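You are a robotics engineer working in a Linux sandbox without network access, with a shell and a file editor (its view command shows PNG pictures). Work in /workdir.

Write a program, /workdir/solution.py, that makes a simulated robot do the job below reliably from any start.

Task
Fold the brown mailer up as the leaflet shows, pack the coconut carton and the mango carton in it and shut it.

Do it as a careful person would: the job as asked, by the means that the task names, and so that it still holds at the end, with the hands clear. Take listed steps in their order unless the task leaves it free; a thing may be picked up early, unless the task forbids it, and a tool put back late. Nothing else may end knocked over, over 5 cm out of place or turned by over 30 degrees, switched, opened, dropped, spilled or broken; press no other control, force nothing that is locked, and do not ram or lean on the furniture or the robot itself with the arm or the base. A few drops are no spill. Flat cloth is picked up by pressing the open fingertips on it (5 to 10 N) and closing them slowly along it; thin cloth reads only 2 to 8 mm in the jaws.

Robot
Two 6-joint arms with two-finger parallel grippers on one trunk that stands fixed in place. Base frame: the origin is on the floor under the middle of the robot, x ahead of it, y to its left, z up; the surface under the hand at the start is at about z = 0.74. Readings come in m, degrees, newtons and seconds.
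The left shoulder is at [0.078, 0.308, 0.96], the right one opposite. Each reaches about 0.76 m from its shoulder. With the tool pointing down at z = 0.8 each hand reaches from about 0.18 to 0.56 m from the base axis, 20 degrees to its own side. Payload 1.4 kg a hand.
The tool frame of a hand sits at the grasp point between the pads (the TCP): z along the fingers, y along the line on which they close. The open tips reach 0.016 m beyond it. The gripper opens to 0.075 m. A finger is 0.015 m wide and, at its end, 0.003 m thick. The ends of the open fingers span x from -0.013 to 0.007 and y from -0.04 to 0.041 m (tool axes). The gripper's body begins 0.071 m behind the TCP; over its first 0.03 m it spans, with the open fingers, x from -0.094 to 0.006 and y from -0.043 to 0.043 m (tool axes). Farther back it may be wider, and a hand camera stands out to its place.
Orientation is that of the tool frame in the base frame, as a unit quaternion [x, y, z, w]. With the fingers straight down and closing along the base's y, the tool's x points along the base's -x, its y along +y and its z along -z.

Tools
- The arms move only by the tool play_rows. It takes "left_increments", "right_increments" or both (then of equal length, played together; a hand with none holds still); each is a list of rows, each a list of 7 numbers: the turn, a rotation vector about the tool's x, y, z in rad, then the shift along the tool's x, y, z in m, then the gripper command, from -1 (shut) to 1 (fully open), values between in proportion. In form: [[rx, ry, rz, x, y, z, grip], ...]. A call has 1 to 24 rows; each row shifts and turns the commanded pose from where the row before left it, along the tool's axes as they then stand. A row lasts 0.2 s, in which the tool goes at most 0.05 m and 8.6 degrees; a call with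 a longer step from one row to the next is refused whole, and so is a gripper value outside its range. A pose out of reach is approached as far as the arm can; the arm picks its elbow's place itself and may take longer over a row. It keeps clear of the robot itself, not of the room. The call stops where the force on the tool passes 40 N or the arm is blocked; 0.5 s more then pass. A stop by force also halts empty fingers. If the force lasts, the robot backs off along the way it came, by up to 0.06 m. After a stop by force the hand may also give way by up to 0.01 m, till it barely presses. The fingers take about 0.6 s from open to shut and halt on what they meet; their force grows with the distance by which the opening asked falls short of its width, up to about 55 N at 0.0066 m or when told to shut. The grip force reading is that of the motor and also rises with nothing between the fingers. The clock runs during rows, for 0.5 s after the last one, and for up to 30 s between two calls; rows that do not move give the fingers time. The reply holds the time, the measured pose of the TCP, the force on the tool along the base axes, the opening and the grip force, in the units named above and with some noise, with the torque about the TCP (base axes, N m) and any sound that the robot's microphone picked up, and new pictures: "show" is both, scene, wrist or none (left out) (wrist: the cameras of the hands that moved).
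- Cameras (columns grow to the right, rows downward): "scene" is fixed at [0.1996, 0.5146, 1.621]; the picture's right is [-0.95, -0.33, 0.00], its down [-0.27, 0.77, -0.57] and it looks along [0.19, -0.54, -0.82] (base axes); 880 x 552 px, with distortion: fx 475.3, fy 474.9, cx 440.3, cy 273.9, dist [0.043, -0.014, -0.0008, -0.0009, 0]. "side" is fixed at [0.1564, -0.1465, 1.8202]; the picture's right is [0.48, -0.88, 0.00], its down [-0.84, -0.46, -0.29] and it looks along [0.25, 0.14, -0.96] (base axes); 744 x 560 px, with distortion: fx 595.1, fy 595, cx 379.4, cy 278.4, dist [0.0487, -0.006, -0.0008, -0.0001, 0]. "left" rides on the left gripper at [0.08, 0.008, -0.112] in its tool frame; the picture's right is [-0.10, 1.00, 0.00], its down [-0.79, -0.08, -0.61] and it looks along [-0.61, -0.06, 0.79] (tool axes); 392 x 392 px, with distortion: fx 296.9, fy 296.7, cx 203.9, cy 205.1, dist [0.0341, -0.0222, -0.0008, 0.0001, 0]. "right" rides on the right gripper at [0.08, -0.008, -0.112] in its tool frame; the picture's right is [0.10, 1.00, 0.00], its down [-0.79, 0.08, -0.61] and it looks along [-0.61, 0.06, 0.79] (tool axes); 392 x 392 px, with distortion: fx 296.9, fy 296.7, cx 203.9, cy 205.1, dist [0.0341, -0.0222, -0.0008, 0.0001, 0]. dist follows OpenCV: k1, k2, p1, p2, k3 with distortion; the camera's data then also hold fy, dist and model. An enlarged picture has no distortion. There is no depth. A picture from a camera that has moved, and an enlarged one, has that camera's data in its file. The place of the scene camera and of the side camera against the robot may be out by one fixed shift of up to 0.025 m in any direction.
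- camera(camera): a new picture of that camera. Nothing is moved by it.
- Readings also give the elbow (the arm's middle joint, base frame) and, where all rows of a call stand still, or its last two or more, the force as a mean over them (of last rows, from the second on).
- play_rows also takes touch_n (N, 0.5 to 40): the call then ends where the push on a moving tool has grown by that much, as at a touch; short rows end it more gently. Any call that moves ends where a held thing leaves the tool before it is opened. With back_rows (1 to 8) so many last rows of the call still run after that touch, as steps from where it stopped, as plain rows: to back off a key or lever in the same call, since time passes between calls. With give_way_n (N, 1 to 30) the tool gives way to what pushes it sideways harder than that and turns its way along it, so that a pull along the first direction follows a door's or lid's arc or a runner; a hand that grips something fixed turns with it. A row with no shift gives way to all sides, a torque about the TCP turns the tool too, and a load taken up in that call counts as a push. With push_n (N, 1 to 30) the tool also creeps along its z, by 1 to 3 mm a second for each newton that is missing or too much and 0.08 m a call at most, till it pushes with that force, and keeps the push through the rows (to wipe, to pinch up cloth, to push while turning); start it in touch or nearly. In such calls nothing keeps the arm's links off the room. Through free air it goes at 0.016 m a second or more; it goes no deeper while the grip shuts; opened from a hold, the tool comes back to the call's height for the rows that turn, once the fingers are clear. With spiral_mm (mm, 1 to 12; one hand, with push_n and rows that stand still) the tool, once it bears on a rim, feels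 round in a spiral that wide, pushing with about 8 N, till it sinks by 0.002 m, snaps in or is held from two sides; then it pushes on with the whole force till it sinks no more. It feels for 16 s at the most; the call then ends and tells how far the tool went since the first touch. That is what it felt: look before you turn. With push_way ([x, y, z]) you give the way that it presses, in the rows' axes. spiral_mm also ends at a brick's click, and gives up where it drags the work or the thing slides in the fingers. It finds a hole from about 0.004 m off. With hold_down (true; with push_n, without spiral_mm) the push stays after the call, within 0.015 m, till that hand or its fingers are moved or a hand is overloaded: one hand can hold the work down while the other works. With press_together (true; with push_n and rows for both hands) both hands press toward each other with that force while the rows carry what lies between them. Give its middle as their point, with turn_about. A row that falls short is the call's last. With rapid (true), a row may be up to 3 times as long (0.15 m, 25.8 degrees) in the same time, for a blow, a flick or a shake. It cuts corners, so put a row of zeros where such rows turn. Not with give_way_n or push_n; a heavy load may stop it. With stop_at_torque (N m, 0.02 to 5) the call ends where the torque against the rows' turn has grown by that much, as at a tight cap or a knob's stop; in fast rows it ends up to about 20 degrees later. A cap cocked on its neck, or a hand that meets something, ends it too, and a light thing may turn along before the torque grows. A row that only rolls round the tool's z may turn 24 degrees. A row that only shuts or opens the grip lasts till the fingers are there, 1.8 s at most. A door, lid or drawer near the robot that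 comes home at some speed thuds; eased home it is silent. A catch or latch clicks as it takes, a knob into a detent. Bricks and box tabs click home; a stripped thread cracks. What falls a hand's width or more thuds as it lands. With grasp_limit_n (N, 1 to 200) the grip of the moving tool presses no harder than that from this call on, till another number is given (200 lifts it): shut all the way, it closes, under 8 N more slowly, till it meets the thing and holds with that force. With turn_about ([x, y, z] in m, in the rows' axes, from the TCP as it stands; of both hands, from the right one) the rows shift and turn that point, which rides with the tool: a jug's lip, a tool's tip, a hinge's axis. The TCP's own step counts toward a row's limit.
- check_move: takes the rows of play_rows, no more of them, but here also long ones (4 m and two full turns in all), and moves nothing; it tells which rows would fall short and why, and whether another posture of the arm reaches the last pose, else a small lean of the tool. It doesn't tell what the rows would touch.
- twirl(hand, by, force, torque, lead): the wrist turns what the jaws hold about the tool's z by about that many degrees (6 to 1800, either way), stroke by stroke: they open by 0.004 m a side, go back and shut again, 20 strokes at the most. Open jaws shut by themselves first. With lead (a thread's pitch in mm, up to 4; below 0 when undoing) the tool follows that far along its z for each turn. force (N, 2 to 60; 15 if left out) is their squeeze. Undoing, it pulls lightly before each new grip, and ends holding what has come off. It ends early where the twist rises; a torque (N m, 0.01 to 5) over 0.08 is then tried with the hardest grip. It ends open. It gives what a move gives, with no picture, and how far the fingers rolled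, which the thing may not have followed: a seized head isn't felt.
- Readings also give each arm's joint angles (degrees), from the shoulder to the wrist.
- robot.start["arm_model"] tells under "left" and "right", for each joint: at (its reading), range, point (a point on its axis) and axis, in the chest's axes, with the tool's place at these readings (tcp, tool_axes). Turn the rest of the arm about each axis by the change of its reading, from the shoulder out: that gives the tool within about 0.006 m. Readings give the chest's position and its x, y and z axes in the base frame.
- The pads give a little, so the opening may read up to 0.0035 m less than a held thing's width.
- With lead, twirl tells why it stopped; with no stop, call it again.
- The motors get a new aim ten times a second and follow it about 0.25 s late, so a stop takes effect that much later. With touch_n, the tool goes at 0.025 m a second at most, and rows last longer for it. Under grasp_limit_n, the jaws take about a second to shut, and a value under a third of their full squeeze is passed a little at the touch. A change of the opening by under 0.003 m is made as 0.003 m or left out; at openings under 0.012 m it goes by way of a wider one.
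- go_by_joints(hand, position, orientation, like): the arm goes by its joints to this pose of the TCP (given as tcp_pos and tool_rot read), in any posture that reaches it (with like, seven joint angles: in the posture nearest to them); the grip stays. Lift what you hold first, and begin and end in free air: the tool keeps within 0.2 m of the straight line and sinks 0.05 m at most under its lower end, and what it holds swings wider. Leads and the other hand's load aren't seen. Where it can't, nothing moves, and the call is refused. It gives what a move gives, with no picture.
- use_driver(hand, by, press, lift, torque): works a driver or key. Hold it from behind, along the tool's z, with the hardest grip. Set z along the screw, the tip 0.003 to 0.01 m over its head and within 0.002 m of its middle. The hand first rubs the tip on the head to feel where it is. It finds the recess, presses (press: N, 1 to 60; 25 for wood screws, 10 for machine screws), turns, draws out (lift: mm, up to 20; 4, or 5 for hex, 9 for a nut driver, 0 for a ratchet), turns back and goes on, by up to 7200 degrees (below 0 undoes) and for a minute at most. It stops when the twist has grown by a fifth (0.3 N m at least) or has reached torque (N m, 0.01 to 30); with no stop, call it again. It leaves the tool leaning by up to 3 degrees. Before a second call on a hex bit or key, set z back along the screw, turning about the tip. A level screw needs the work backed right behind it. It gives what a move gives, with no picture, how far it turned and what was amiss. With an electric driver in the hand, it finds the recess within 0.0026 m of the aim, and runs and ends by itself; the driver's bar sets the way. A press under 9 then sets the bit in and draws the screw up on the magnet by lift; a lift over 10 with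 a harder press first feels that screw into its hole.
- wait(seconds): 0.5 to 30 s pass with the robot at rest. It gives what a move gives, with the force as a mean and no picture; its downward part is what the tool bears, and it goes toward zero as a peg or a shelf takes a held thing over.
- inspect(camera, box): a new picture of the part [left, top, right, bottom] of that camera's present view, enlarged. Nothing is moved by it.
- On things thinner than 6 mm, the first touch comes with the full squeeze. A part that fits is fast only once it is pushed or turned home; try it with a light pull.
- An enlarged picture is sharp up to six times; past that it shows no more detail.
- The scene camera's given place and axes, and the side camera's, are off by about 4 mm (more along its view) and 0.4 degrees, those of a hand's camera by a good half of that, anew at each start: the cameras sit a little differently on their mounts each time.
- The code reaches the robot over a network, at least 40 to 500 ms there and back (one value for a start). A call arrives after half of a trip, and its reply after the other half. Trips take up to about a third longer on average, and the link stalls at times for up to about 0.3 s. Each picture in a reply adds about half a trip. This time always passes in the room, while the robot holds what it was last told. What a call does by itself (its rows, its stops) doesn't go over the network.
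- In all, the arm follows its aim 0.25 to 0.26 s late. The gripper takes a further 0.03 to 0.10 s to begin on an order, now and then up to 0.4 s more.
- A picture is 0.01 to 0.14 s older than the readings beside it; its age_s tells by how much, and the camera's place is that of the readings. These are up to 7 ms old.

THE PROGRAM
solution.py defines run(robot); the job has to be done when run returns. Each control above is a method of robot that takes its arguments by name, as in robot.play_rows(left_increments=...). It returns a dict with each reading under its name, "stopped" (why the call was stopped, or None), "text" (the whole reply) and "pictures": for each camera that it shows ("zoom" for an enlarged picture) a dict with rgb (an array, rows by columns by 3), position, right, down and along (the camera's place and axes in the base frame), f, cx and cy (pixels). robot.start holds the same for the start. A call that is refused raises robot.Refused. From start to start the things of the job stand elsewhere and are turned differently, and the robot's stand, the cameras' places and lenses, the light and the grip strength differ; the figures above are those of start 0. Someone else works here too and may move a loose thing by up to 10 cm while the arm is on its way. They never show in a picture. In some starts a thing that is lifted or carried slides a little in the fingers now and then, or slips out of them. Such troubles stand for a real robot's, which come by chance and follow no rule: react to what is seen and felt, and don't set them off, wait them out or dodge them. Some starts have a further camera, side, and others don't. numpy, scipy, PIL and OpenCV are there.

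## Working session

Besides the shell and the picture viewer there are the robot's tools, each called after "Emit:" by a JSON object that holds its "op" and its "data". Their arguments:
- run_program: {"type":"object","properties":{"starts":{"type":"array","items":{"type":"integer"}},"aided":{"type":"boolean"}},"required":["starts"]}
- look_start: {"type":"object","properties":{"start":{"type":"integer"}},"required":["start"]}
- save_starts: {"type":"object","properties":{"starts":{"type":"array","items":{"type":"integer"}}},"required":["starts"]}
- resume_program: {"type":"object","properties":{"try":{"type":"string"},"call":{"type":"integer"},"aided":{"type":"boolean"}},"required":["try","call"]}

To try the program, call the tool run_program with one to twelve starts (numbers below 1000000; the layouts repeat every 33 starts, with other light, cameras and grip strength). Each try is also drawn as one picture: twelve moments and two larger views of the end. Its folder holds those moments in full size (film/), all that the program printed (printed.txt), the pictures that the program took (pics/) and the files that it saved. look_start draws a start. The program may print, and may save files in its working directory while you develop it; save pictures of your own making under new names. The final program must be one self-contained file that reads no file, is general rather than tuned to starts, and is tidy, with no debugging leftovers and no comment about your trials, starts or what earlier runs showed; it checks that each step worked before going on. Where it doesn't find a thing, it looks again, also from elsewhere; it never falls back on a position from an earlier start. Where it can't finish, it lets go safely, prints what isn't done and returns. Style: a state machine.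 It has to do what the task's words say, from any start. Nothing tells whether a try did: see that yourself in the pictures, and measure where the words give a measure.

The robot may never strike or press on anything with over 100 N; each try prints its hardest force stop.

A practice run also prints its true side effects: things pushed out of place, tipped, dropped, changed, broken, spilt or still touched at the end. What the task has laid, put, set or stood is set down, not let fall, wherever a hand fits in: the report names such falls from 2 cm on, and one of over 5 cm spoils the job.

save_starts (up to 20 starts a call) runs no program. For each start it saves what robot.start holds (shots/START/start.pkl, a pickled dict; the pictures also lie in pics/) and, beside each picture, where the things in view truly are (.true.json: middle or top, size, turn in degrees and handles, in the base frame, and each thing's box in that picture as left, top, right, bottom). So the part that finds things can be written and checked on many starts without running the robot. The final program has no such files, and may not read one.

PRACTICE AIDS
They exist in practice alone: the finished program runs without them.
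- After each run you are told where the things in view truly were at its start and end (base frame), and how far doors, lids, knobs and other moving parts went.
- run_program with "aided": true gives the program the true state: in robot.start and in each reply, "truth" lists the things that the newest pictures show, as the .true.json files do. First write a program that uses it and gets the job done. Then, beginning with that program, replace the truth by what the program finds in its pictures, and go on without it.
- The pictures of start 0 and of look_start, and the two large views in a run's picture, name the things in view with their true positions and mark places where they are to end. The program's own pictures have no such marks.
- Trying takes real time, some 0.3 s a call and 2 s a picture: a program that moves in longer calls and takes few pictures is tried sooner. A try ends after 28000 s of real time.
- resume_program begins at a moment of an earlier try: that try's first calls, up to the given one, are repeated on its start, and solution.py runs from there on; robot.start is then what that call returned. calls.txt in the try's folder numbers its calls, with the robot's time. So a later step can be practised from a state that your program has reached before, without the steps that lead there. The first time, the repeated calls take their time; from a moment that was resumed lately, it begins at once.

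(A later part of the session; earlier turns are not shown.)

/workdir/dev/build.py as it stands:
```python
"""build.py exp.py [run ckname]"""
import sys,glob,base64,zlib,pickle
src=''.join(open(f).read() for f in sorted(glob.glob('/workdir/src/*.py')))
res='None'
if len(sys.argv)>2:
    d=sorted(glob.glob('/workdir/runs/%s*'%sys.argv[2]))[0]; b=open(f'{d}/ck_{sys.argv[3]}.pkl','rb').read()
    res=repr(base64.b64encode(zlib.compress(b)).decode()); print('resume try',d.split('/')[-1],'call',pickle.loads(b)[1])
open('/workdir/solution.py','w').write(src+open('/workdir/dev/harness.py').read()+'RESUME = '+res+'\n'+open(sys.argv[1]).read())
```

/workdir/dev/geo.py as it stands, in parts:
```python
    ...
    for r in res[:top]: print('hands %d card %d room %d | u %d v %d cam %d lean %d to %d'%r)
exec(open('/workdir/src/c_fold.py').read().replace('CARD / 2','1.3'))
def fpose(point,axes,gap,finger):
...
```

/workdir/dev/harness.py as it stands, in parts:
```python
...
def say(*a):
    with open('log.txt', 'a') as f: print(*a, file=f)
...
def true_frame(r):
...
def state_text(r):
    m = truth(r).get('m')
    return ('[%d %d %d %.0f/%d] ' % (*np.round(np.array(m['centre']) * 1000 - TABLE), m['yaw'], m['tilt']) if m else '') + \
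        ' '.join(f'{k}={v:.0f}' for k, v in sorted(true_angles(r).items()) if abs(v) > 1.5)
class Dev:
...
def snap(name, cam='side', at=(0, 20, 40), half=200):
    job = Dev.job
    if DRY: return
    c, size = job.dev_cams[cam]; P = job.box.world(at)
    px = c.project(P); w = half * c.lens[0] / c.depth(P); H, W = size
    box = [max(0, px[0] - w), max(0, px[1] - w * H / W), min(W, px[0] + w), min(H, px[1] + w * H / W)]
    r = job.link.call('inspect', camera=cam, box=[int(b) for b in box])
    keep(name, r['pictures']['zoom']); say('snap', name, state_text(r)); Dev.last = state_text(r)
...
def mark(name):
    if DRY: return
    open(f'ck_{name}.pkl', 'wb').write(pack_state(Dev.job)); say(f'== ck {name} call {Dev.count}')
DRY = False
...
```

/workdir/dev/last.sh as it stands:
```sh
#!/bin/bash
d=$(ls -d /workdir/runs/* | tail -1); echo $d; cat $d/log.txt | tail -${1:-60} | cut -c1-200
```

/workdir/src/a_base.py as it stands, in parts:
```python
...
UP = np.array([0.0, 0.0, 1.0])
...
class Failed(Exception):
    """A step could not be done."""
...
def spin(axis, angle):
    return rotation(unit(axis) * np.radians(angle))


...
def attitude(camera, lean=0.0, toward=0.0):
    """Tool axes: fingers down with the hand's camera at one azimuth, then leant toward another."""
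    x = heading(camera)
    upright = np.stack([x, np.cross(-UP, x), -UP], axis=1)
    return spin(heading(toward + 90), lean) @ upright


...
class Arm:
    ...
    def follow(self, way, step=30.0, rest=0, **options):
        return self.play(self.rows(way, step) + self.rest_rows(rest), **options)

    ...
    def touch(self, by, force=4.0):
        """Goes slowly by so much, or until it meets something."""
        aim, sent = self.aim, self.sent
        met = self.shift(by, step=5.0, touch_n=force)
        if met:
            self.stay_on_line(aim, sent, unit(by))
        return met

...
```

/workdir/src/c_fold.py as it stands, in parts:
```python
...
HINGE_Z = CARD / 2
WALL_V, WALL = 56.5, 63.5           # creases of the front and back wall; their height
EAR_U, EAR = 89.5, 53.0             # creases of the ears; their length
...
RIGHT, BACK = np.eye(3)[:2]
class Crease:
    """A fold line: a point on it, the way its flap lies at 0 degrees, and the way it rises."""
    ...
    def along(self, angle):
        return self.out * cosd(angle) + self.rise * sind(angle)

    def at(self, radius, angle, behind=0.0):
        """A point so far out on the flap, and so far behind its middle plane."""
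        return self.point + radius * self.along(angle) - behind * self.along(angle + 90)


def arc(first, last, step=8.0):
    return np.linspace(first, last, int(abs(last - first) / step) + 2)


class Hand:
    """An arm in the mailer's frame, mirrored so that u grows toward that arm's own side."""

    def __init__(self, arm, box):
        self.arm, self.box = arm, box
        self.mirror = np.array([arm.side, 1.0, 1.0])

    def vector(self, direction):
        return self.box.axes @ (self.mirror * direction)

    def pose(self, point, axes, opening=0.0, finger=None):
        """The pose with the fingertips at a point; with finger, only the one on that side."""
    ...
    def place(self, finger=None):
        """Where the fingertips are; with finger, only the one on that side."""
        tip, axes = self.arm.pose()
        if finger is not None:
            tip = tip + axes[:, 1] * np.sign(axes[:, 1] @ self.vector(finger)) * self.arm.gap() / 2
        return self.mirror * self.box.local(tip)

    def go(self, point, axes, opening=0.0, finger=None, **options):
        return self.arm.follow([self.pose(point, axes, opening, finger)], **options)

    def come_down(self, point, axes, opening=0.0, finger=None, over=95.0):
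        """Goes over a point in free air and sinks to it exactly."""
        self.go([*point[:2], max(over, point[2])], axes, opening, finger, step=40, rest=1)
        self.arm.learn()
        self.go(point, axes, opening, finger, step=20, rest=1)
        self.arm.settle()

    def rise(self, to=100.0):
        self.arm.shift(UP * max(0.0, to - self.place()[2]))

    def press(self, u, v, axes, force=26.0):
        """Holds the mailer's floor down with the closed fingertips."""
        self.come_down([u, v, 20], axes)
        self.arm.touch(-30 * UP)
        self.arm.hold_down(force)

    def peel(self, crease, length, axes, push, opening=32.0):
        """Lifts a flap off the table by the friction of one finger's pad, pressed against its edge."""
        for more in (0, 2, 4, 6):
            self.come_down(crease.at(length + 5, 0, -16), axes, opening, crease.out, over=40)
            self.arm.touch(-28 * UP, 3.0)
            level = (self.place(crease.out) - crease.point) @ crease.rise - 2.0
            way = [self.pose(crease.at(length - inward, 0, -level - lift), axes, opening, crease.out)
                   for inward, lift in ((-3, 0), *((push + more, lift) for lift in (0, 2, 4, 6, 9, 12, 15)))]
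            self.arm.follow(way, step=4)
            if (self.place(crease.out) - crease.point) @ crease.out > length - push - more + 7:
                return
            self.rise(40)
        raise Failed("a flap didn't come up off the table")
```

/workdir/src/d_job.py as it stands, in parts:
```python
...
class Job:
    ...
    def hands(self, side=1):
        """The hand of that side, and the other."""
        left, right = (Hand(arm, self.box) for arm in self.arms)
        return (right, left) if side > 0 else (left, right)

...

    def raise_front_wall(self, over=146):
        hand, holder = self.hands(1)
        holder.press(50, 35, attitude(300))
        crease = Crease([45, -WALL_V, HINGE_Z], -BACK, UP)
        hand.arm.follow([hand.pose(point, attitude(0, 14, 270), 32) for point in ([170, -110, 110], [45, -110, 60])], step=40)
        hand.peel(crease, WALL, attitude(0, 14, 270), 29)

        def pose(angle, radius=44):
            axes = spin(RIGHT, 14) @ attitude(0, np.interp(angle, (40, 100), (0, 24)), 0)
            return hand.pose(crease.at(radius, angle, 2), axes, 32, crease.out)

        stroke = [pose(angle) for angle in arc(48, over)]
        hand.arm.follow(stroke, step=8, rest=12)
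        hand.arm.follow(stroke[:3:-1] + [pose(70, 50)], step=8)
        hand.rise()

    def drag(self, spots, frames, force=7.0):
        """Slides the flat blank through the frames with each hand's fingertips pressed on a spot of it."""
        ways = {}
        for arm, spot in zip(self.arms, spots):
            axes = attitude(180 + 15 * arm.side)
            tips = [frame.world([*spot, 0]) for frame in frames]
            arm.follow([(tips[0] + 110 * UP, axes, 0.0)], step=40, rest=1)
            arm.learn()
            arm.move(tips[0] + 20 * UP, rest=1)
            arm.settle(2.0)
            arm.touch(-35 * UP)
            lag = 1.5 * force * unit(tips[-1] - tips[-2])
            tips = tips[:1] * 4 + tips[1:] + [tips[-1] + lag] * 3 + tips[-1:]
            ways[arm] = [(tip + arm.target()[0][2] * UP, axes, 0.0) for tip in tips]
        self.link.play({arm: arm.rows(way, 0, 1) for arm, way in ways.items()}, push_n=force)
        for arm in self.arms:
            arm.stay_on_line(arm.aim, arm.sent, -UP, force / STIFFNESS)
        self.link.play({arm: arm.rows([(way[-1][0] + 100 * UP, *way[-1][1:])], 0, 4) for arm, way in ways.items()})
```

```bash
cd /workdir; dev/last.sh 70
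```

```text
/workdir/runs/027_start32
#114 209s l tip -46 30 91 |e 4 -5 -4 |F -2 -3 -0 |g 0  [378 -2 2 -93/0] 
#115 211s l tip -53 33 20 |e -3 -2 -0 |F 0 -0 1 |g 0  
#119 217s l tip -49 36 5 |e 1 1 15 |F -1 -3 1 |g 0 STOP  
#120 219s l tip -49 35 1 |e 1 -0 -5 |F -0 1 26 |g 0  [378 -2 1 -93/0] 
#121 223s r tip 46 -97 67 |e 1 13 7 |F 2 -1 -2 |g 33  
#123 226s r tip 44 -106 25 |e -1 3 4 |F 0 -0 1 |g 33  
#127 232s r tip 46 -107 5 |e 0 2 12 |F 1 -0 0 |g 33 STOP  
#128 236s r tip 49 -95 13 |e 4 -19 -5 |F -1 -5 -2 |g 34  [380 -3 1 -92/0] front=7
#129 241s r tip 41 -9 27 |e -4 -4 -4 |F 1 -2 0 |g 33  [380 -3 1 -92/0] 
#130 243s r tip 41 -9 28 |e -4 -3 -4 |F 0 -2 -0 |g 33  
#131 246s r tip 41 -63 49 |e -4 -3 -3 |F 2 -1 0 |g 33  
snap front [380 -3 1 -92/0] 
== ck front call 133
```

```bash
cd /workdir; python - <<'EOF'
s=open('src/c_fold.py').read()
i=s.index('    def peel(')
s=s[:i]+'''    def peel(self, crease, length, axes, push, opening=32.0):
        """Lifts a flap off the table by the friction of one finger's pad, pressed against its edge."""
        for inward in push + np.arange(4) * 2:
            self.come_down(crease.at(length + 5, 0, -16), axes, opening, crease.out, over=40)
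            self.arm.touch(-28 * UP, 3.0)
            level = (self.place(crease.out) - crease.point) @ crease.rise - 2.0
            way = [(length + 3, 0), (length - 15, 0)] + [(length - inward, lift) for lift in (1, 3, 5, 7, 9, 12, 15, 18, 21)]
            self.arm.follow([self.pose(crease.at(radius, 0, -level - lift), axes, opening, crease.out)
                             for radius, lift in way], step=4)
            if (self.place(crease.out) - crease.point) @ crease.out > length - inward + 7:
                return
            self.rise(40)
        raise Failed("a flap didn't come up off the table")
'''
open('src/c_fold.py','w').write(s)
s=open('src/d_job.py').read()
i=s.index('    def raise_front_wall'); j=s.index('    def drag(')
s=s[:i]+'''    def peel_front_wall(self):
        hand, holder = self.hands(1)
        holder.press(25, 15, attitude(315), 30)
        crease, axes = Crease([28, -WALL_V, HINGE_Z], -BACK, UP), attitude(0, 14, 270)
        hand.arm.follow([hand.pose(point, axes, 32) for point in ([170, -110, 110], [28, -110, 60])], step=40)
        hand.peel(crease, WALL, axes, 40)
        hand.arm.follow([hand.pose(crease.at(radius, 0, -z), axes, 32, crease.out)
                         for radius, z in ((23, 24), (23, 28), (20, 32), (12, 34))], step=3)
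        hand.go(crease.at(70, 0, -34), axes, 32, crease.out, step=15)
        hand.rise(80)

    def bend_front_wall(self, over):
        hand, holder = self.hands(1)
        holder.rise(40)
        holder.press(55, 30, attitude(300))
        crease, axes = Crease([50, -WALL_V, HINGE_Z], -BACK, UP), spin(RIGHT, 14) @ attitude(0, 24, 0)
        hand.come_down(crease.at(72, 0, -24), axes, over=80)
        stroke = [hand.pose(crease.at(44, angle, 4), axes) for angle in arc(40, over)]
        hand.arm.follow(stroke, step=8, rest=10)
        hand.arm.follow(stroke[:3:-1], step=8)
        hand.rise()

'''+s[j:]
open('src/d_job.py','w').write(s)
EOF
cat > /tmp/e.py <<'EOF'
def experiment(job):
    job.peel_front_wall()
    mark('peeled')
    if not DRY: job.box = true_frame(job.link.readings)
    job.bend_front_wall(146)
    snap('front'); mark('front')
EOF
python dev/build.py /tmp/e.py 019 canon; python dev/dry.py
```

```text
resume try 019_start32 call 113
call 7 ['r'] {'HANDS': (4, ('stalk', 'body'))}
call 8 ['r'] {'HANDS': (8, ('cam', 'body'))}
call 9 ['r'] {'HANDS': (3, ('fore', 'j5'))}
call 17 ['r'] {'SLAB': (10, ('body', 'slab'))}
calls 21 time 44
```

Emit:
{"op": "resume_program", "data": {"try": "019_start32", "call": 113, "aided": true}}

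```text
start 32: the program ran to its end; ended at 275 s after 36 calls; force stops 0; side effects: mailer is still touched; picture: runs/028_start32/film.png
truly, at the start (base frame, m): brown mailer middle [0.347, -0.007, 0.741], turned -97.0 degrees; coconut carton middle [0.411, 0.362, 0.75], turned -127.0 degrees; brown mailer inside top [0.351, -0.007, 0.743], turned -97.0 degrees; mango carton middle [0.432, -0.413, 0.75], turned 156.0 degrees; brown mailer left inner wall middle [0.369, 0.186, 0.741], turned to 0.0 degrees (shut 90.0, open 0.0); brown mailer left wall top middle [0.365, 0.152, 0.741], turned to 0.0 degrees (shut 90.0, open 0.0); brown mailer right inner wall middle [0.325, -0.2, 0.741], turned to 0.0 degrees (shut 90.0, open 0.0); brown mailer right wall top middle [0.329, -0.166, 0.741], turned to 0.0 degrees (shut 90.0, open 0.0); brown mailer left outer wall middle [0.361, 0.117, 0.741], turned to -0.0 degrees (shut 90.0, open 0.0); brown mailer right outer wall middle [0.333, -0.131, 0.741], turned to -0.0 degrees (shut 90.0, open 0.0); brown mailer right back ear middle [0.42, -0.131, 0.741], turned to 0.0 degrees (shut 90.0, open 0.0); brown mailer left front ear middle [0.274, 0.117, 0.741], turned to -0.0 degrees (shut 90.0, open 0.0); brown mailer left back ear middle [0.446, 0.097, 0.741], turned to 0.0 degrees (shut 90.0, open 0.0); brown mailer right front ear middle [0.248, -0.111, 0.741], turned to -0.0 degrees (shut 90.0, open 0.0); brown mailer right lid wing middle [0.509, -0.131, 0.741], turned to 0.0 degrees (shut 90.0, open 0.0); brown mailer back wall middle [0.435, -0.017, 0.741], turned to -0.0 degrees (shut 90.0, open 0.0)
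truly, at the end (base frame, m): brown mailer middle [0.38, -0.002, 0.741], turned -92.0 degrees; coconut carton middle [0.411, 0.362, 0.75], turned -127.0 degrees; brown mailer inside top [0.384, -0.003, 0.743], turned -92.0 degrees; mango carton middle [0.432, -0.413, 0.75], turned 156.0 degrees; brown mailer left outer wall middle [0.385, 0.122, 0.742], turned to 0.0 degrees (shut 90.0, open 0.0); brown mailer back wall middle [0.468, -0.006, 0.741], turned to 0.0 degrees (shut 90.0, open 0.0); brown mailer left back ear middle [0.471, 0.109, 0.742], turned to 0.0 degrees (shut 90.0, open 0.0); brown mailer left wall top middle [0.386, 0.157, 0.742], turned to -0.1 degrees (shut 90.0, open 0.0); brown mailer front wall middle [0.292, 0.001, 0.742], turned to 0.1 degrees (shut 90.0, open 0.0); brown mailer right front ear middle [0.289, -0.114, 0.742], turned to 0.0 degrees (shut 90.0, open 0.0); brown mailer left front ear middle [0.298, 0.116, 0.742], turned to 0.0 degrees (shut 90.0, open 0.0); brown mailer left inner wall middle [0.387, 0.192, 0.742], turned to 0.1 degrees (shut 90.0, open 0.0); brown mailer right outer wall middle [0.376, -0.127, 0.742], turned to 0.0 degrees (shut 90.0, open 0.0); brown mailer left lid wing middle [0.559, 0.096, 0.742], turned to 0.0 degrees (shut 90.0, open 0.0); brown mailer lid middle [0.554, -0.009, 0.741], turned to -0.0 degrees (shut 90.0, open 0.0); brown mailer right wall top middle [0.374, -0.162, 0.742], turned to -0.0 degrees (shut 90.0, open 0.0)
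truly, parts that move: brown mailer left inner wall turns from 90 (shut) to 0 (open) degrees: 0 at the start, 0 to 0.1 on the way, 0.1 at the end; brown mailer left wall top turns from 90 (shut) to 0 (open) degrees: 0 at the start, -0.1 to 0 on the way, -0.1 at the end; brown mailer right inner wall turns from 90 (shut) to 0 (open) degrees: 0 at the start, 0 to 0 on the way, 0 at the end; brown mailer right wall top turns from 90 (shut) to 0 (open) degrees: 0 at the start, 0 to 0 on the way, -0 at the end; brown mailer left outer wall turns from 90 (shut) to 0 (open) degrees: -0 at the start, -0 to -0 on the way, 0 at the end; brown mailer right outer wall turns from 90 (shut) to 0 (open) degrees: -0 at the start, -0 to 0.1 on the way, 0 at the end; brown mailer right back ear turns from 90 (shut) to 0 (open) degrees: 0 at the start, 0 to 0 on the way, 0 at the end; brown mailer left front ear turns from 90 (shut) to 0 (open) degrees: -0 at the start, -0 to -0 on the way, 0 at the end
```

```bash
cd /workdir; dev/last.sh 70
```

```text
/workdir/runs/028_start32
#114 209s l tip -23 7 91 |e 2 -8 -4 |F -3 -3 -0 |g 0  [378 -2 2 -93/0] 
#115 211s l tip -27 14 18 |e -2 -1 -2 |F -1 -2 1 |g 0  
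#119 217s l tip -25 16 6 |e 0 1 16 |F -2 -2 0 |g 0 STOP  [378 -2 1 -93/0] 
#120 219s l tip -27 13 -1 |e -1 -2 -6 |F 0 -1 29 |g 0  
#121 223s r tip 31 -96 69 |e 3 14 9 |F 2 0 1 |g 33 right hand out of reach, approached as far as the arm can: row 17 (row 17: the arm would meet the other arm; short by 0.003 m and 0.0 degrees) 
#123 226s r tip 28 -108 22 |e -0 1 1 |F 1 1 2 |g 33  
#127 232s r tip 28 -108 5 |e 0 1 12 |F 0 0 1 |g 33 STOP  
#128 237s r tip 33 -94 17 |e 5 -29 -8 |F -0 -8 -4 |g 32  [380 -2 1 -92/0] front=12
#129 240s r tip 28 -54 38 |e -0 -1 -1 |F 1 -1 -1 |g 31  [380 -2 1 -92/0] 
#130 241s r tip 25 -110 38 |e -3 1 -1 |F -2 -0 -1 |g 31  
== ck peeled call 131
#133 246s l tip -52 38 97 |e 3 8 2 |F -1 -1 -1 |g 0  
#134 247s l tip -53 27 21 |e 2 -3 1 |F -0 -1 0 |g 0  
#138 253s l tip -55 30 5 |e -0 0 15 |F -2 -3 2 |g 0 STOP  [380 -2 2 -92/0] 
#139 255s l tip -56 30 1 |e -1 0 -5 |F -0 0 27 |g 0  [380 -2 1 -92/0] 
#140 257s r tip 51 -129 81 |e 1 -0 1 |F -3 1 -0 |g 0  
#141 258s r tip 52 -131 25 |e 2 -2 -0 |F -0 -1 1 |g 0  
#145 268s r tip 51 -21 30 |e 1 2 1 |F 1 -1 -0 |g 0  
#146 270s r tip 51 -21 30 |e 1 2 1 |F 0 -1 1 |g 0  
#147 273s r tip 51 -76 41 |e 1 -1 -0 |F -1 1 -2 |g 0  
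snap front [380 -2 1 -92/0] 
== ck front call 149
```

```bash
cd /workdir; python - <<'EOF'
s=open('src/c_fold.py').read()
s=s.replace('''        return self.point + radius * self.along(angle) - behind * self.along(angle + 90)
''','''        return self.point + radius * self.along(angle) - behind * self.along(angle + 90)

    def beside(self, angle, radius, u):
        """The crease of a flap on this one's side edge."""
        return Crease([u, *self.at(radius, angle)[1:]], RIGHT, self.along(angle + 90))

    def astride(self, angle, camera):
        """Tool axes that point down this flap, with the camera toward one end of the crease."""
        z, x = -self.along(angle), np.cross(self.out, self.rise)
        x = x * np.sign(x @ camera)
        return np.stack([x, np.cross(z, x), z], axis=1)


FRONT_WALL = Crease([0, -WALL_V, HINGE_Z], -BACK, UP)
BACK_WALL = Crease([0, WALL_V, HINGE_Z], BACK, UP)
''')
s=s.replace("force=26.0","force=28.0")
open('src/c_fold.py','w').write(s)
s=open('src/d_job.py').read()
i=s.index('    def peel_front_wall'); j=s.index('    def drag(')
s=s[:i]+'''    def start_front_wall(self):
        """Peels up the right front ear and lifts the front wall by it."""
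        hand, holder = self.hands(1)
        holder.press(55, 28, attitude(300))
        ear, axes = FRONT_WALL.beside(0, 33, EAR_U), attitude(270, 14, 0)
        hand.go(ear.at(45, 0, -100), axes, 32, step=40)
        hand.peel(ear, EAR, axes, 26)

        def pose(angle, opening, radius=26):
            ear = FRONT_WALL.beside(angle, 38, EAR_U)
            return hand.pose(ear.at(radius, 52), ear.astride(52, FRONT_WALL.along(angle)), opening)

        hand.arm.follow([hand.pose(ear.at(27, 0, -24), axes, 32, RIGHT), pose(0, 12)], step=5)
        hand.arm.follow([pose(0, 0)], rest=3)
        hand.arm.follow([pose(angle, 0) for angle in arc(0, 36, 4)], rest=5)
        hand.arm.follow([pose(angle, 0) for angle in arc(36, 17, 6)] + [pose(17, 24)] * 2 + [pose(17, 24, 75)], step=12)
        hand.rise(70)

    def bend_front_wall(self, over):
        hand, holder = self.hands(1)
        crease = Crease([50, -WALL_V, HINGE_Z], -BACK, UP)

        def pose(angle, radius=44):
            axes = spin(RIGHT, 14) @ attitude(0, np.interp(angle, (40, 100), (0, 24)), 0)
            return hand.pose(crease.at(radius, angle, 2), axes, 32, crease.out)

        hand.arm.follow([hand.pose([150, -115, 90], attitude(0, 14, 270), 32)], step=40)
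        hand.come_down(crease.at(72, 0, -7), attitude(0, 14, 270), 32, crease.out, over=60)
        start = [hand.pose(crease.at(radius, 0, -z), attitude(0, 14, 270), 32, crease.out)
                 for radius, z in ((42, 9), (34, 20), (30, 28))]
        hand.arm.follow(start, step=4)
        stroke = [pose(angle) for angle in arc(50, over)]
        hand.arm.follow(stroke, step=8, rest=8)
        hand.arm.follow(stroke[:3:-1] + [pose(70, 50)], step=8)
        hand.rise()

'''+s[j:]
open('src/d_job.py','w').write(s)
EOF
cat > /tmp/e.py <<'EOF'
def experiment(job):
    Dev.quiet = True
    job.hands(1)[1].press = None
    _p = Hand.peel
    def peel(self, *a, **k):
        _p(self, *a, **k); Dev.quiet = False; Dev.all = True; say(state_text(job.link.readings))
    Hand.peel = peel
    job.start_front_wall()
    mark('peeled'); Dev.all = False
    job.bend_front_wall(146)
    snap('front'); mark('front')
EOF
python dev/build.py /tmp/e.py 019 canon; python dev/dry.py
```

```text
resume try 019_start32 call 113
calls 18 time 43
```

Emit:
{"op": "resume_program", "data": {"try": "019_start32", "call": 113, "aided": true}}

```text
start 32: the program ran to its end; ended at 267 s after 27 calls; force stops 0; side effects: mailer is still touched; picture: runs/029_start32/film.png
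truly, at the start (base frame, m): brown mailer middle [0.347, -0.007, 0.741], turned -97.0 degrees; coconut carton middle [0.411, 0.362, 0.75], turned -127.0 degrees; brown mailer inside top [0.351, -0.007, 0.743], turned -97.0 degrees; mango carton middle [0.432, -0.413, 0.75], turned 156.0 degrees; brown mailer left inner wall middle [0.369, 0.186, 0.741], turned to 0.0 degrees (shut 90.0, open 0.0); brown mailer left wall top middle [0.365, 0.152, 0.741], turned to 0.0 degrees (shut 90.0, open 0.0); brown mailer right inner wall middle [0.325, -0.2, 0.741], turned to 0.0 degrees (shut 90.0, open 0.0); brown mailer right wall top middle [0.329, -0.166, 0.741], turned to 0.0 degrees (shut 90.0, open 0.0); brown mailer left outer wall middle [0.361, 0.117, 0.741], turned to -0.0 degrees (shut 90.0, open 0.0); brown mailer right outer wall middle [0.333, -0.131, 0.741], turned to -0.0 degrees (shut 90.0, open 0.0); brown mailer right back ear middle [0.42, -0.131, 0.741], turned to 0.0 degrees (shut 90.0, open 0.0); brown mailer left front ear middle [0.274, 0.117, 0.741], turned to -0.0 degrees (shut 90.0, open 0.0); brown mailer left back ear middle [0.446, 0.097, 0.741], turned to 0.0 degrees (shut 90.0, open 0.0); brown mailer right front ear middle [0.248, -0.111, 0.741], turned to -0.0 degrees (shut 90.0, open 0.0); brown mailer right lid wing middle [0.509, -0.131, 0.741], turned to 0.0 degrees (shut 90.0, open 0.0); brown mailer back wall middle [0.435, -0.017, 0.741], turned to -0.0 degrees (shut 90.0, open 0.0)
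truly, at the end (base frame, m): brown mailer middle [0.377, -0.001, 0.741], turned -94.0 degrees; coconut carton middle [0.411, 0.362, 0.75], turned -127.0 degrees; brown mailer inside top [0.381, -0.001, 0.743], turned -94.0 degrees; mango carton middle [0.432, -0.413, 0.75], turned 156.0 degrees; brown mailer left outer wall middle [0.385, 0.124, 0.742], turned to 0.0 degrees (shut 90.0, open 0.0); brown mailer back wall middle [0.465, -0.007, 0.741], turned to 0.0 degrees (shut 90.0, open 0.0); brown mailer left back ear middle [0.471, 0.108, 0.742], turned to 0.0 degrees (shut 90.0, open 0.0); brown mailer left wall top middle [0.387, 0.159, 0.742], turned to -0.1 degrees (shut 90.0, open 0.0); brown mailer right front ear middle [0.282, -0.11, 0.744], turned to 5.5 degrees (shut 90.0, open 0.0); brown mailer front wall middle [0.289, 0.005, 0.742], turned to -0.0 degrees (shut 90.0, open 0.0); brown mailer left front ear middle [0.298, 0.12, 0.742], turned to 0.0 degrees (shut 90.0, open 0.0); brown mailer left inner wall middle [0.389, 0.193, 0.742], turned to 0.1 degrees (shut 90.0, open 0.0); brown mailer right outer wall middle [0.368, -0.126, 0.742], turned to 0.0 degrees (shut 90.0, open 0.0); brown mailer left lid wing middle [0.558, 0.093, 0.742], turned to 0.0 degrees (shut 90.0, open 0.0); brown mailer lid middle [0.551, -0.012, 0.741], turned to -0.0 degrees (shut 90.0, open 0.0); brown mailer right wall top middle [0.366, -0.16, 0.742], turned to -0.0 degrees (shut 90.0, open 0.0)
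truly, parts that move: brown mailer left inner wall turns from 90 (shut) to 0 (open) degrees: 0 at the start, 0 to 0.1 on the way, 0.1 at the end; brown mailer left wall top turns from 90 (shut) to 0 (open) degrees: 0 at the start, -0.1 to 0 on the way, -0.1 at the end; brown mailer right inner wall turns from 90 (shut) to 0 (open) degrees: 0 at the start, 0 to 0 on the way, 0 at the end; brown mailer right wall top turns from 90 (shut) to 0 (open) degrees: 0 at the start, 0 to 0 on the way, -0 at the end; brown mailer left outer wall turns from 90 (shut) to 0 (open) degrees: -0 at the start, -0 to -0 on the way, 0 at the end; brown mailer right outer wall turns from 90 (shut) to 0 (open) degrees: -0 at the start, -0 to -0 on the way, 0 at the end; brown mailer right back ear turns from 90 (shut) to 0 (open) degrees: 0 at the start, 0 to 0 on the way, 0 at the end; brown mailer left front ear turns from 90 (shut) to 0 (open) degrees: -0 at the start, -0 to -0 on the way, 0 at the end
```

```bash
cd /workdir; dev/last.sh 70
```

```text
/workdir/runs/029_start32
[377 -2 1 -93/0] feR=18
#126 232s r tip 108 -95 19 |e 2 -1 -3 |F 0 -1 1 |g 12  [377 -1 1 -94/0] feR=5
#127 234s r tip 104 -93 22 |e -1 2 -0 |F 1 0 1 |g 0  
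#128 238s r tip 102 -73 45 |e -4 2 5 |F -0 -2 0 |g 0  
#129 242s r tip 131 -74 68 |e -4 2 -1 |F -1 0 -1 |g 24  
#130 243s r tip 132 -75 70 |e -4 1 -1 |F -1 -0 -2 |g 24  
== ck peeled call 130
#131 248s r tip 153 -109 88 |e 3 6 -2 |F -2 1 0 |g 33  
#132 249s r tip 53 -103 68 |e 3 10 5 |F 2 -1 -0 |g 33  
#133 251s r tip 50 -110 15 |e 0 3 3 |F -0 -0 1 |g 33  
#136 257s r tip 50 -71 32 |e -0 -0 -1 |F -1 -1 -1 |g 33  
#137 262s r tip 46 -11 28 |e -4 -5 -4 |F 0 -1 0 |g 33  
#138 266s r tip 47 -61 47 |e -3 -2 -4 |F 2 -1 1 |g 33  
snap front [377 -1 1 -94/0] feR=5
== ck front call 140
```

```bash
cd /workdir; ls; wc -l src/* dev/*; cat src/a_base.py
```

```text
dev
pics
runs
shots
solution.py
src
start0
  299 src/a_base.py
  200 src/b_see.py
  102 src/c_fold.py
   95 src/d_job.py
    8 dev/build.py
   46 dev/dry.py
   79 dev/geo.py
  111 dev/harness.py
    2 dev/last.sh
  104 dev/lib0.py
  110 dev/model.py
   12 dev/sheet.py
   18 dev/util.py
   69 dev/wfit.py
 1255 total
"""Fold a roll-end mailer from its flat blank, pack two cartons in it and shut it.

Lengths are in mm and angles in degrees. "World" is the base frame with z counted
from the table top. The mailer's own frame has u to its right, v toward its lid, z up.
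"""
import cv2
import numpy as np
from scipy.ndimage import map_coordinates
from scipy.optimize import least_squares
from scipy.spatial.transform import Rotation

TABLE = np.array([0.0, 0.0, 740.0])
UP = np.array([0.0, 0.0, 1.0])
FINGER = 16.0           # fingertips beyond the TCP
OPEN = 75.0             # widest opening of the jaws


class Failed(Exception):
    """A step could not be done."""


# ---------------------------------------------------------------- geometry

def sind(a):
    return np.sin(np.radians(a))


def cosd(a):
    return np.cos(np.radians(a))


def wrap(a):
    return (a + 180.0) % 360.0 - 180.0


def unit(v):
    v = np.asarray(v, float)
    return v / np.linalg.norm(v)


def rotation(vector):
    return Rotation.from_rotvec(vector).as_matrix()


def rotvec(matrix):
    return Rotation.from_matrix(matrix).as_rotvec()


def spin(axis, angle):
    return rotation(unit(axis) * np.radians(angle))


def heading(azimuth):
    return np.array([cosd(azimuth), sind(azimuth), 0.0])


def attitude(camera, lean=0.0, toward=0.0):
    """Tool axes: fingers down with the hand's camera at one azimuth, then leant toward another."""
    x = heading(camera)
    upright = np.stack([x, np.cross(-UP, x), -UP], axis=1)
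    return spin(heading(toward + 90), lean) @ upright


class Frame:
    """A place on the table and a turn about the vertical."""

    def __init__(self, x, y, yaw):
        self.x, self.y, self.yaw = float(x), float(y), float(wrap(yaw))
        self.origin = np.array([self.x, self.y, 0.0])
        self.axes = spin(UP, yaw)

    def world(self, points):
        return self.origin + np.asarray(points, float) @ self.axes.T

    def local(self, points):
        return (np.asarray(points, float) - self.origin) @ self.axes


# ---------------------------------------------------------------- arms

JOINT_RANGE = np.array([[-148, 173], [-88, 118], [2, 175], [-88, 88], [2, 178], [-118, 118]], float)
JOINT_FRICTION = np.radians([0.1, 0.2, 0.15, 0.5, 0.35, 0.5])
STIFFNESS = 1.8         # N per mm that a hand is commanded into the table
LINK_MASS = (1.0, 0.9, 0.45, 0.35, 0.7)
LENS = np.array([80.0, 0.0, -128.0])    # hand camera from the fingertips, tool axes
# Spread of the unknowns in an arm's error model: joint offsets, sag of four joints under
# their load, shift and tilt of the arm's mount, turn and shift of the camera's mount.
ARM_SPREAD = np.array([0.05] * 6 + [0.002, 0.002, 0.015, 0.02] + [10, 6, 5] + [0.012] * 2
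                      + [0.006] * 3 + [2.0] * 3)
ARM_TERMS = 15


def posture(side, tip, axes):
    """The joints (point, axis) of an arm that holds this pose, and its room to the nearest limit."""
    upper, fore = 264.0, 252.2
    base = np.array([60.0, -300.0 * side, 220.0])
    along = axes[:, 2]
    wrist = tip - axes @ [44.0, 0.0, 165.7 + FINGER]
    azimuth = np.degrees(np.arctan2(*(wrist - base)[1::-1]))
    out, across = heading(azimuth), heading(azimuth + 90)

    def ray(angle):
        return out * sind(angle) + UP * cosd(angle)

    pitch = np.degrees(np.arctan2(along @ out, along[2])) % 360
    zero_x = np.cross(across, ray(pitch))
    roll = np.degrees(np.arctan2(axes[:, 0] @ np.cross(along, zero_x), axes[:, 0] @ zero_x))
    shoulder, knuckle = base + 20 * out, wrist - 74 * ray(pitch)
    span = knuckle - shoulder
    reach = np.linalg.norm(span)
    bend = np.degrees(np.arccos(np.clip((reach ** 2 - upper ** 2 - fore ** 2) / (2 * upper * fore), -1, 1)))
    lift = np.degrees(np.arctan2(span @ out, span[2]) - np.arctan2(fore * sind(bend), upper + fore * cosd(bend)))
    angles = np.array([azimuth * side, lift, bend + 13.8, pitch - lift - bend - 13.8,
                       np.degrees(np.arccos(np.clip(along @ across, -1, 1))), roll])
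    room = min((angles - JOINT_RANGE[:, 0]).min(), (JOINT_RANGE[:, 1] - angles).min(),
               (upper + fore - reach) / 2)
    joints = [(base, UP), (shoulder, across), (shoulder + upper * ray(lift), across),
              (knuckle, across), (wrist, ray(pitch - 90)), (wrist, along)]
    return joints, room


def error_terms(side, tip, axes):
    """How each unknown of the error model turns (rad) and shifts the hand at its fingertips."""
    joints, _ = posture(side, tip, axes)

    def twist(point, axis):
        return np.r_[axis, np.cross(axis, tip - point)]

    points = [point for point, _ in joints[1:5]]
    centres = [(a + b) / 2 for a, b in zip(points, points[1:])] + [points[3], points[3] + 70 * axes[:, 2]]
    terms = [twist(*joint) for joint in joints]
    for j in range(1, 5):
        point, axis = joints[j]
        load = sum(np.cross(c - point, -9.8e-3 * m * UP) @ axis
                   for m, c in list(zip(LINK_MASS, centres))[j - 1:])
        terms.append(terms[j] * load)
    terms += [np.r_[0, 0, 0, e] for e in np.eye(3)]
    terms += [twist(joints[0][0], e) for e in np.eye(3)[:2]]
    terms += [twist(tip + axes @ LENS, e) for e in axes.T]
    terms += [np.r_[0, 0, 0, e] for e in axes.T]
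    return np.array(terms).T


def difference(pose, other):
    """The turn (rad) and shift that take one pose (tip, axes) to another."""
    return np.r_[rotvec(other[1] @ pose[1].T), other[0] - pose[0]]


def displaced(pose, change):
    return pose[0] + change[3:], rotation(change[:3]) @ pose[1]


class Link:
    """The robot and its latest readings."""

    def __init__(self, robot):
        self.robot = robot
        self.readings = dict(robot.start)

    def call(self, name, **arguments):
        reply = getattr(self.robot, name)(**arguments)
        self.readings.update(reply)
        return reply

    def play(self, rows, **options):
        """Plays each arm's rows together; tells whether they were stopped."""
        for first in range(0, len(next(iter(rows.values()))), 24):
            reply = self.call("play_rows", **options,
                              **{arm.name + "_increments": each[first:first + 24] for arm, each in rows.items()})
            for arm in rows:
                if reply["stopped"] or arm.name + " hand out of reach" in reply["text"]:
                    arm.stay()
                    return True
        return False


class Arm:
    """One arm, moved by the true place of the point between its fingertips.

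    The aim is the pose that it should read. The pose sent leads the aim by what each
    soft joint loses: a steady part, learnt in free air, and its friction."""

    def __init__(self, link, name):
        self.link, self.name = link, name
        self.side = 1 if name == "right" else -1
        self.model = np.zeros(len(ARM_SPREAD))
        self.steady, self.friction = np.zeros(6), np.zeros(6)
        self.aim = self.sent = self.reading()
        self.opening = self.gap()

    def reading(self):
        axes = Rotation.from_quat(self.link.readings[self.name + "_tool_rot"]).as_matrix()
        tcp = np.array(self.link.readings[self.name + "_tcp_pos"]) * 1000 - TABLE
        return tcp + FINGER * axes[:, 2], axes

    def gap(self):
        return self.link.readings[self.name + "_finger_gap"] * 1000

    def force(self):
        return np.array(self.link.readings[self.name + "_contact_force"])

    def error(self, pose):
        return error_terms(self.side, *pose)[:, :ARM_TERMS] @ self.model[:ARM_TERMS]

    def as_read(self, pose):
        return displaced(pose, -self.error(displaced(pose, -self.error(pose))))

    def pose(self):
        return displaced(self.reading(), self.error(self.reading()))

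    def target(self):
        return displaced(self.aim, self.error(self.aim))

    def room(self, tip, axes):
        return posture(self.side, *self.as_read((tip, axes)))[1]

    def stay(self):
        """Takes the pose where the arm has stopped as its aim."""
        self.aim = self.sent = self.reading()
        self.steady[:] = 0

    def stay_on_line(self, aim, sent, way, beyond=0.0):
        """The robot has ended a move along a line by itself, with its command so far beyond the hand."""
        tip = self.reading()[0]
        self.aim = aim[0] + way * ((tip - aim[0]) @ way), aim[1]
        self.sent = sent[0] + way * ((tip - sent[0]) @ way + beyond), sent[1]
        joints = error_terms(self.side, *self.aim)[:, :6]
        self.steady = np.linalg.solve(joints, difference(self.aim, (self.sent[0] - beyond * way, sent[1]))) - self.friction

    def lead(self, step):
        self.friction = np.clip(self.friction + 6 * step, -JOINT_FRICTION, JOINT_FRICTION)

    def learn(self):
        """In free air, adds what lies between the hand and its aim to the steady lead."""
        step = 0.85 * np.linalg.solve(error_terms(self.side, *self.aim)[:, :6], difference(self.reading(), self.aim))
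        self.steady += step
        self.lead(step)

    def row(self, aim):
        joints = error_terms(self.side, *aim)[:, :6]
        self.lead(np.linalg.solve(joints, difference(self.aim, aim)))
        change = difference(self.sent, displaced(aim, joints @ (self.steady + self.friction)))
        change /= max(1.0, np.linalg.norm(change[:3]) / 0.145, np.linalg.norm(change[3:]) / 47)
        (tip, axes), (next_tip, next_axes) = self.sent, displaced(self.sent, change)
        self.aim, self.sent = aim, (next_tip, next_axes)
        shift = axes.T @ (next_tip - tip - FINGER * (next_axes[:, 2] - axes[:, 2])) / 1000
        grip = np.clip(2 * self.opening / OPEN - 1, -1, 1)
        return [float(value) for value in (*rotvec(axes.T @ next_axes), *shift, grip)]

    def rows(self, way, step, count=None):
        """Rows through the poses (tip, axes, opening) of a way, at most step mm each."""
        rows = []
        pose = self.target()
        for *next_pose, opening in way:
            change, first = difference(pose, next_pose), self.opening
            parts = count or int(max(np.linalg.norm(change[3:]) / step, np.linalg.norm(change[:3]) / 0.12) + 0.999) or 1
            for share in np.arange(1, parts + 1) / parts:
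                self.opening = first + share * (opening - first)
                rows.append(self.row(self.as_read(displaced(pose, share * change))))
            pose = next_pose
        return rows

    def rest_rows(self, count):
        return [self.row(self.aim) for _ in range(count)]

    def play(self, rows, **options):
        return self.link.play({self: rows}, **options)

    def follow(self, way, step=30.0, rest=0, **options):
        return self.play(self.rows(way, step) + self.rest_rows(rest), **options)

    def move(self, tip=None, axes=None, opening=None, **options):
        now_tip, now_axes = self.target()
        return self.follow([(now_tip if tip is None else np.asarray(tip, float),
                             now_axes if axes is None else axes,
                             self.opening if opening is None else opening)], **options)

    def shift(self, by, **options):
        return self.move(self.target()[0] + by, **options)

    def settle(self, within=1.2):
        for _ in range(3):
            miss = difference(self.reading(), self.aim)
            if np.linalg.norm(miss[3:]) < within and np.linalg.norm(miss[:3]) < 0.015:
                break
            self.learn()
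            self.play(self.rest_rows(2))

    def touch(self, by, force=4.0):
        """Goes slowly by so much, or until it meets something."""
        aim, sent = self.aim, self.sent
        met = self.shift(by, step=5.0, touch_n=force)
        if met:
            self.stay_on_line(aim, sent, unit(by))
        return met

    def hold_down(self, force):
        self.play(self.rest_rows(5), push_n=force, hold_down=True)
        self.stay_on_line(self.aim, self.sent, self.aim[1][:, 2], force / STIFFNESS)
```

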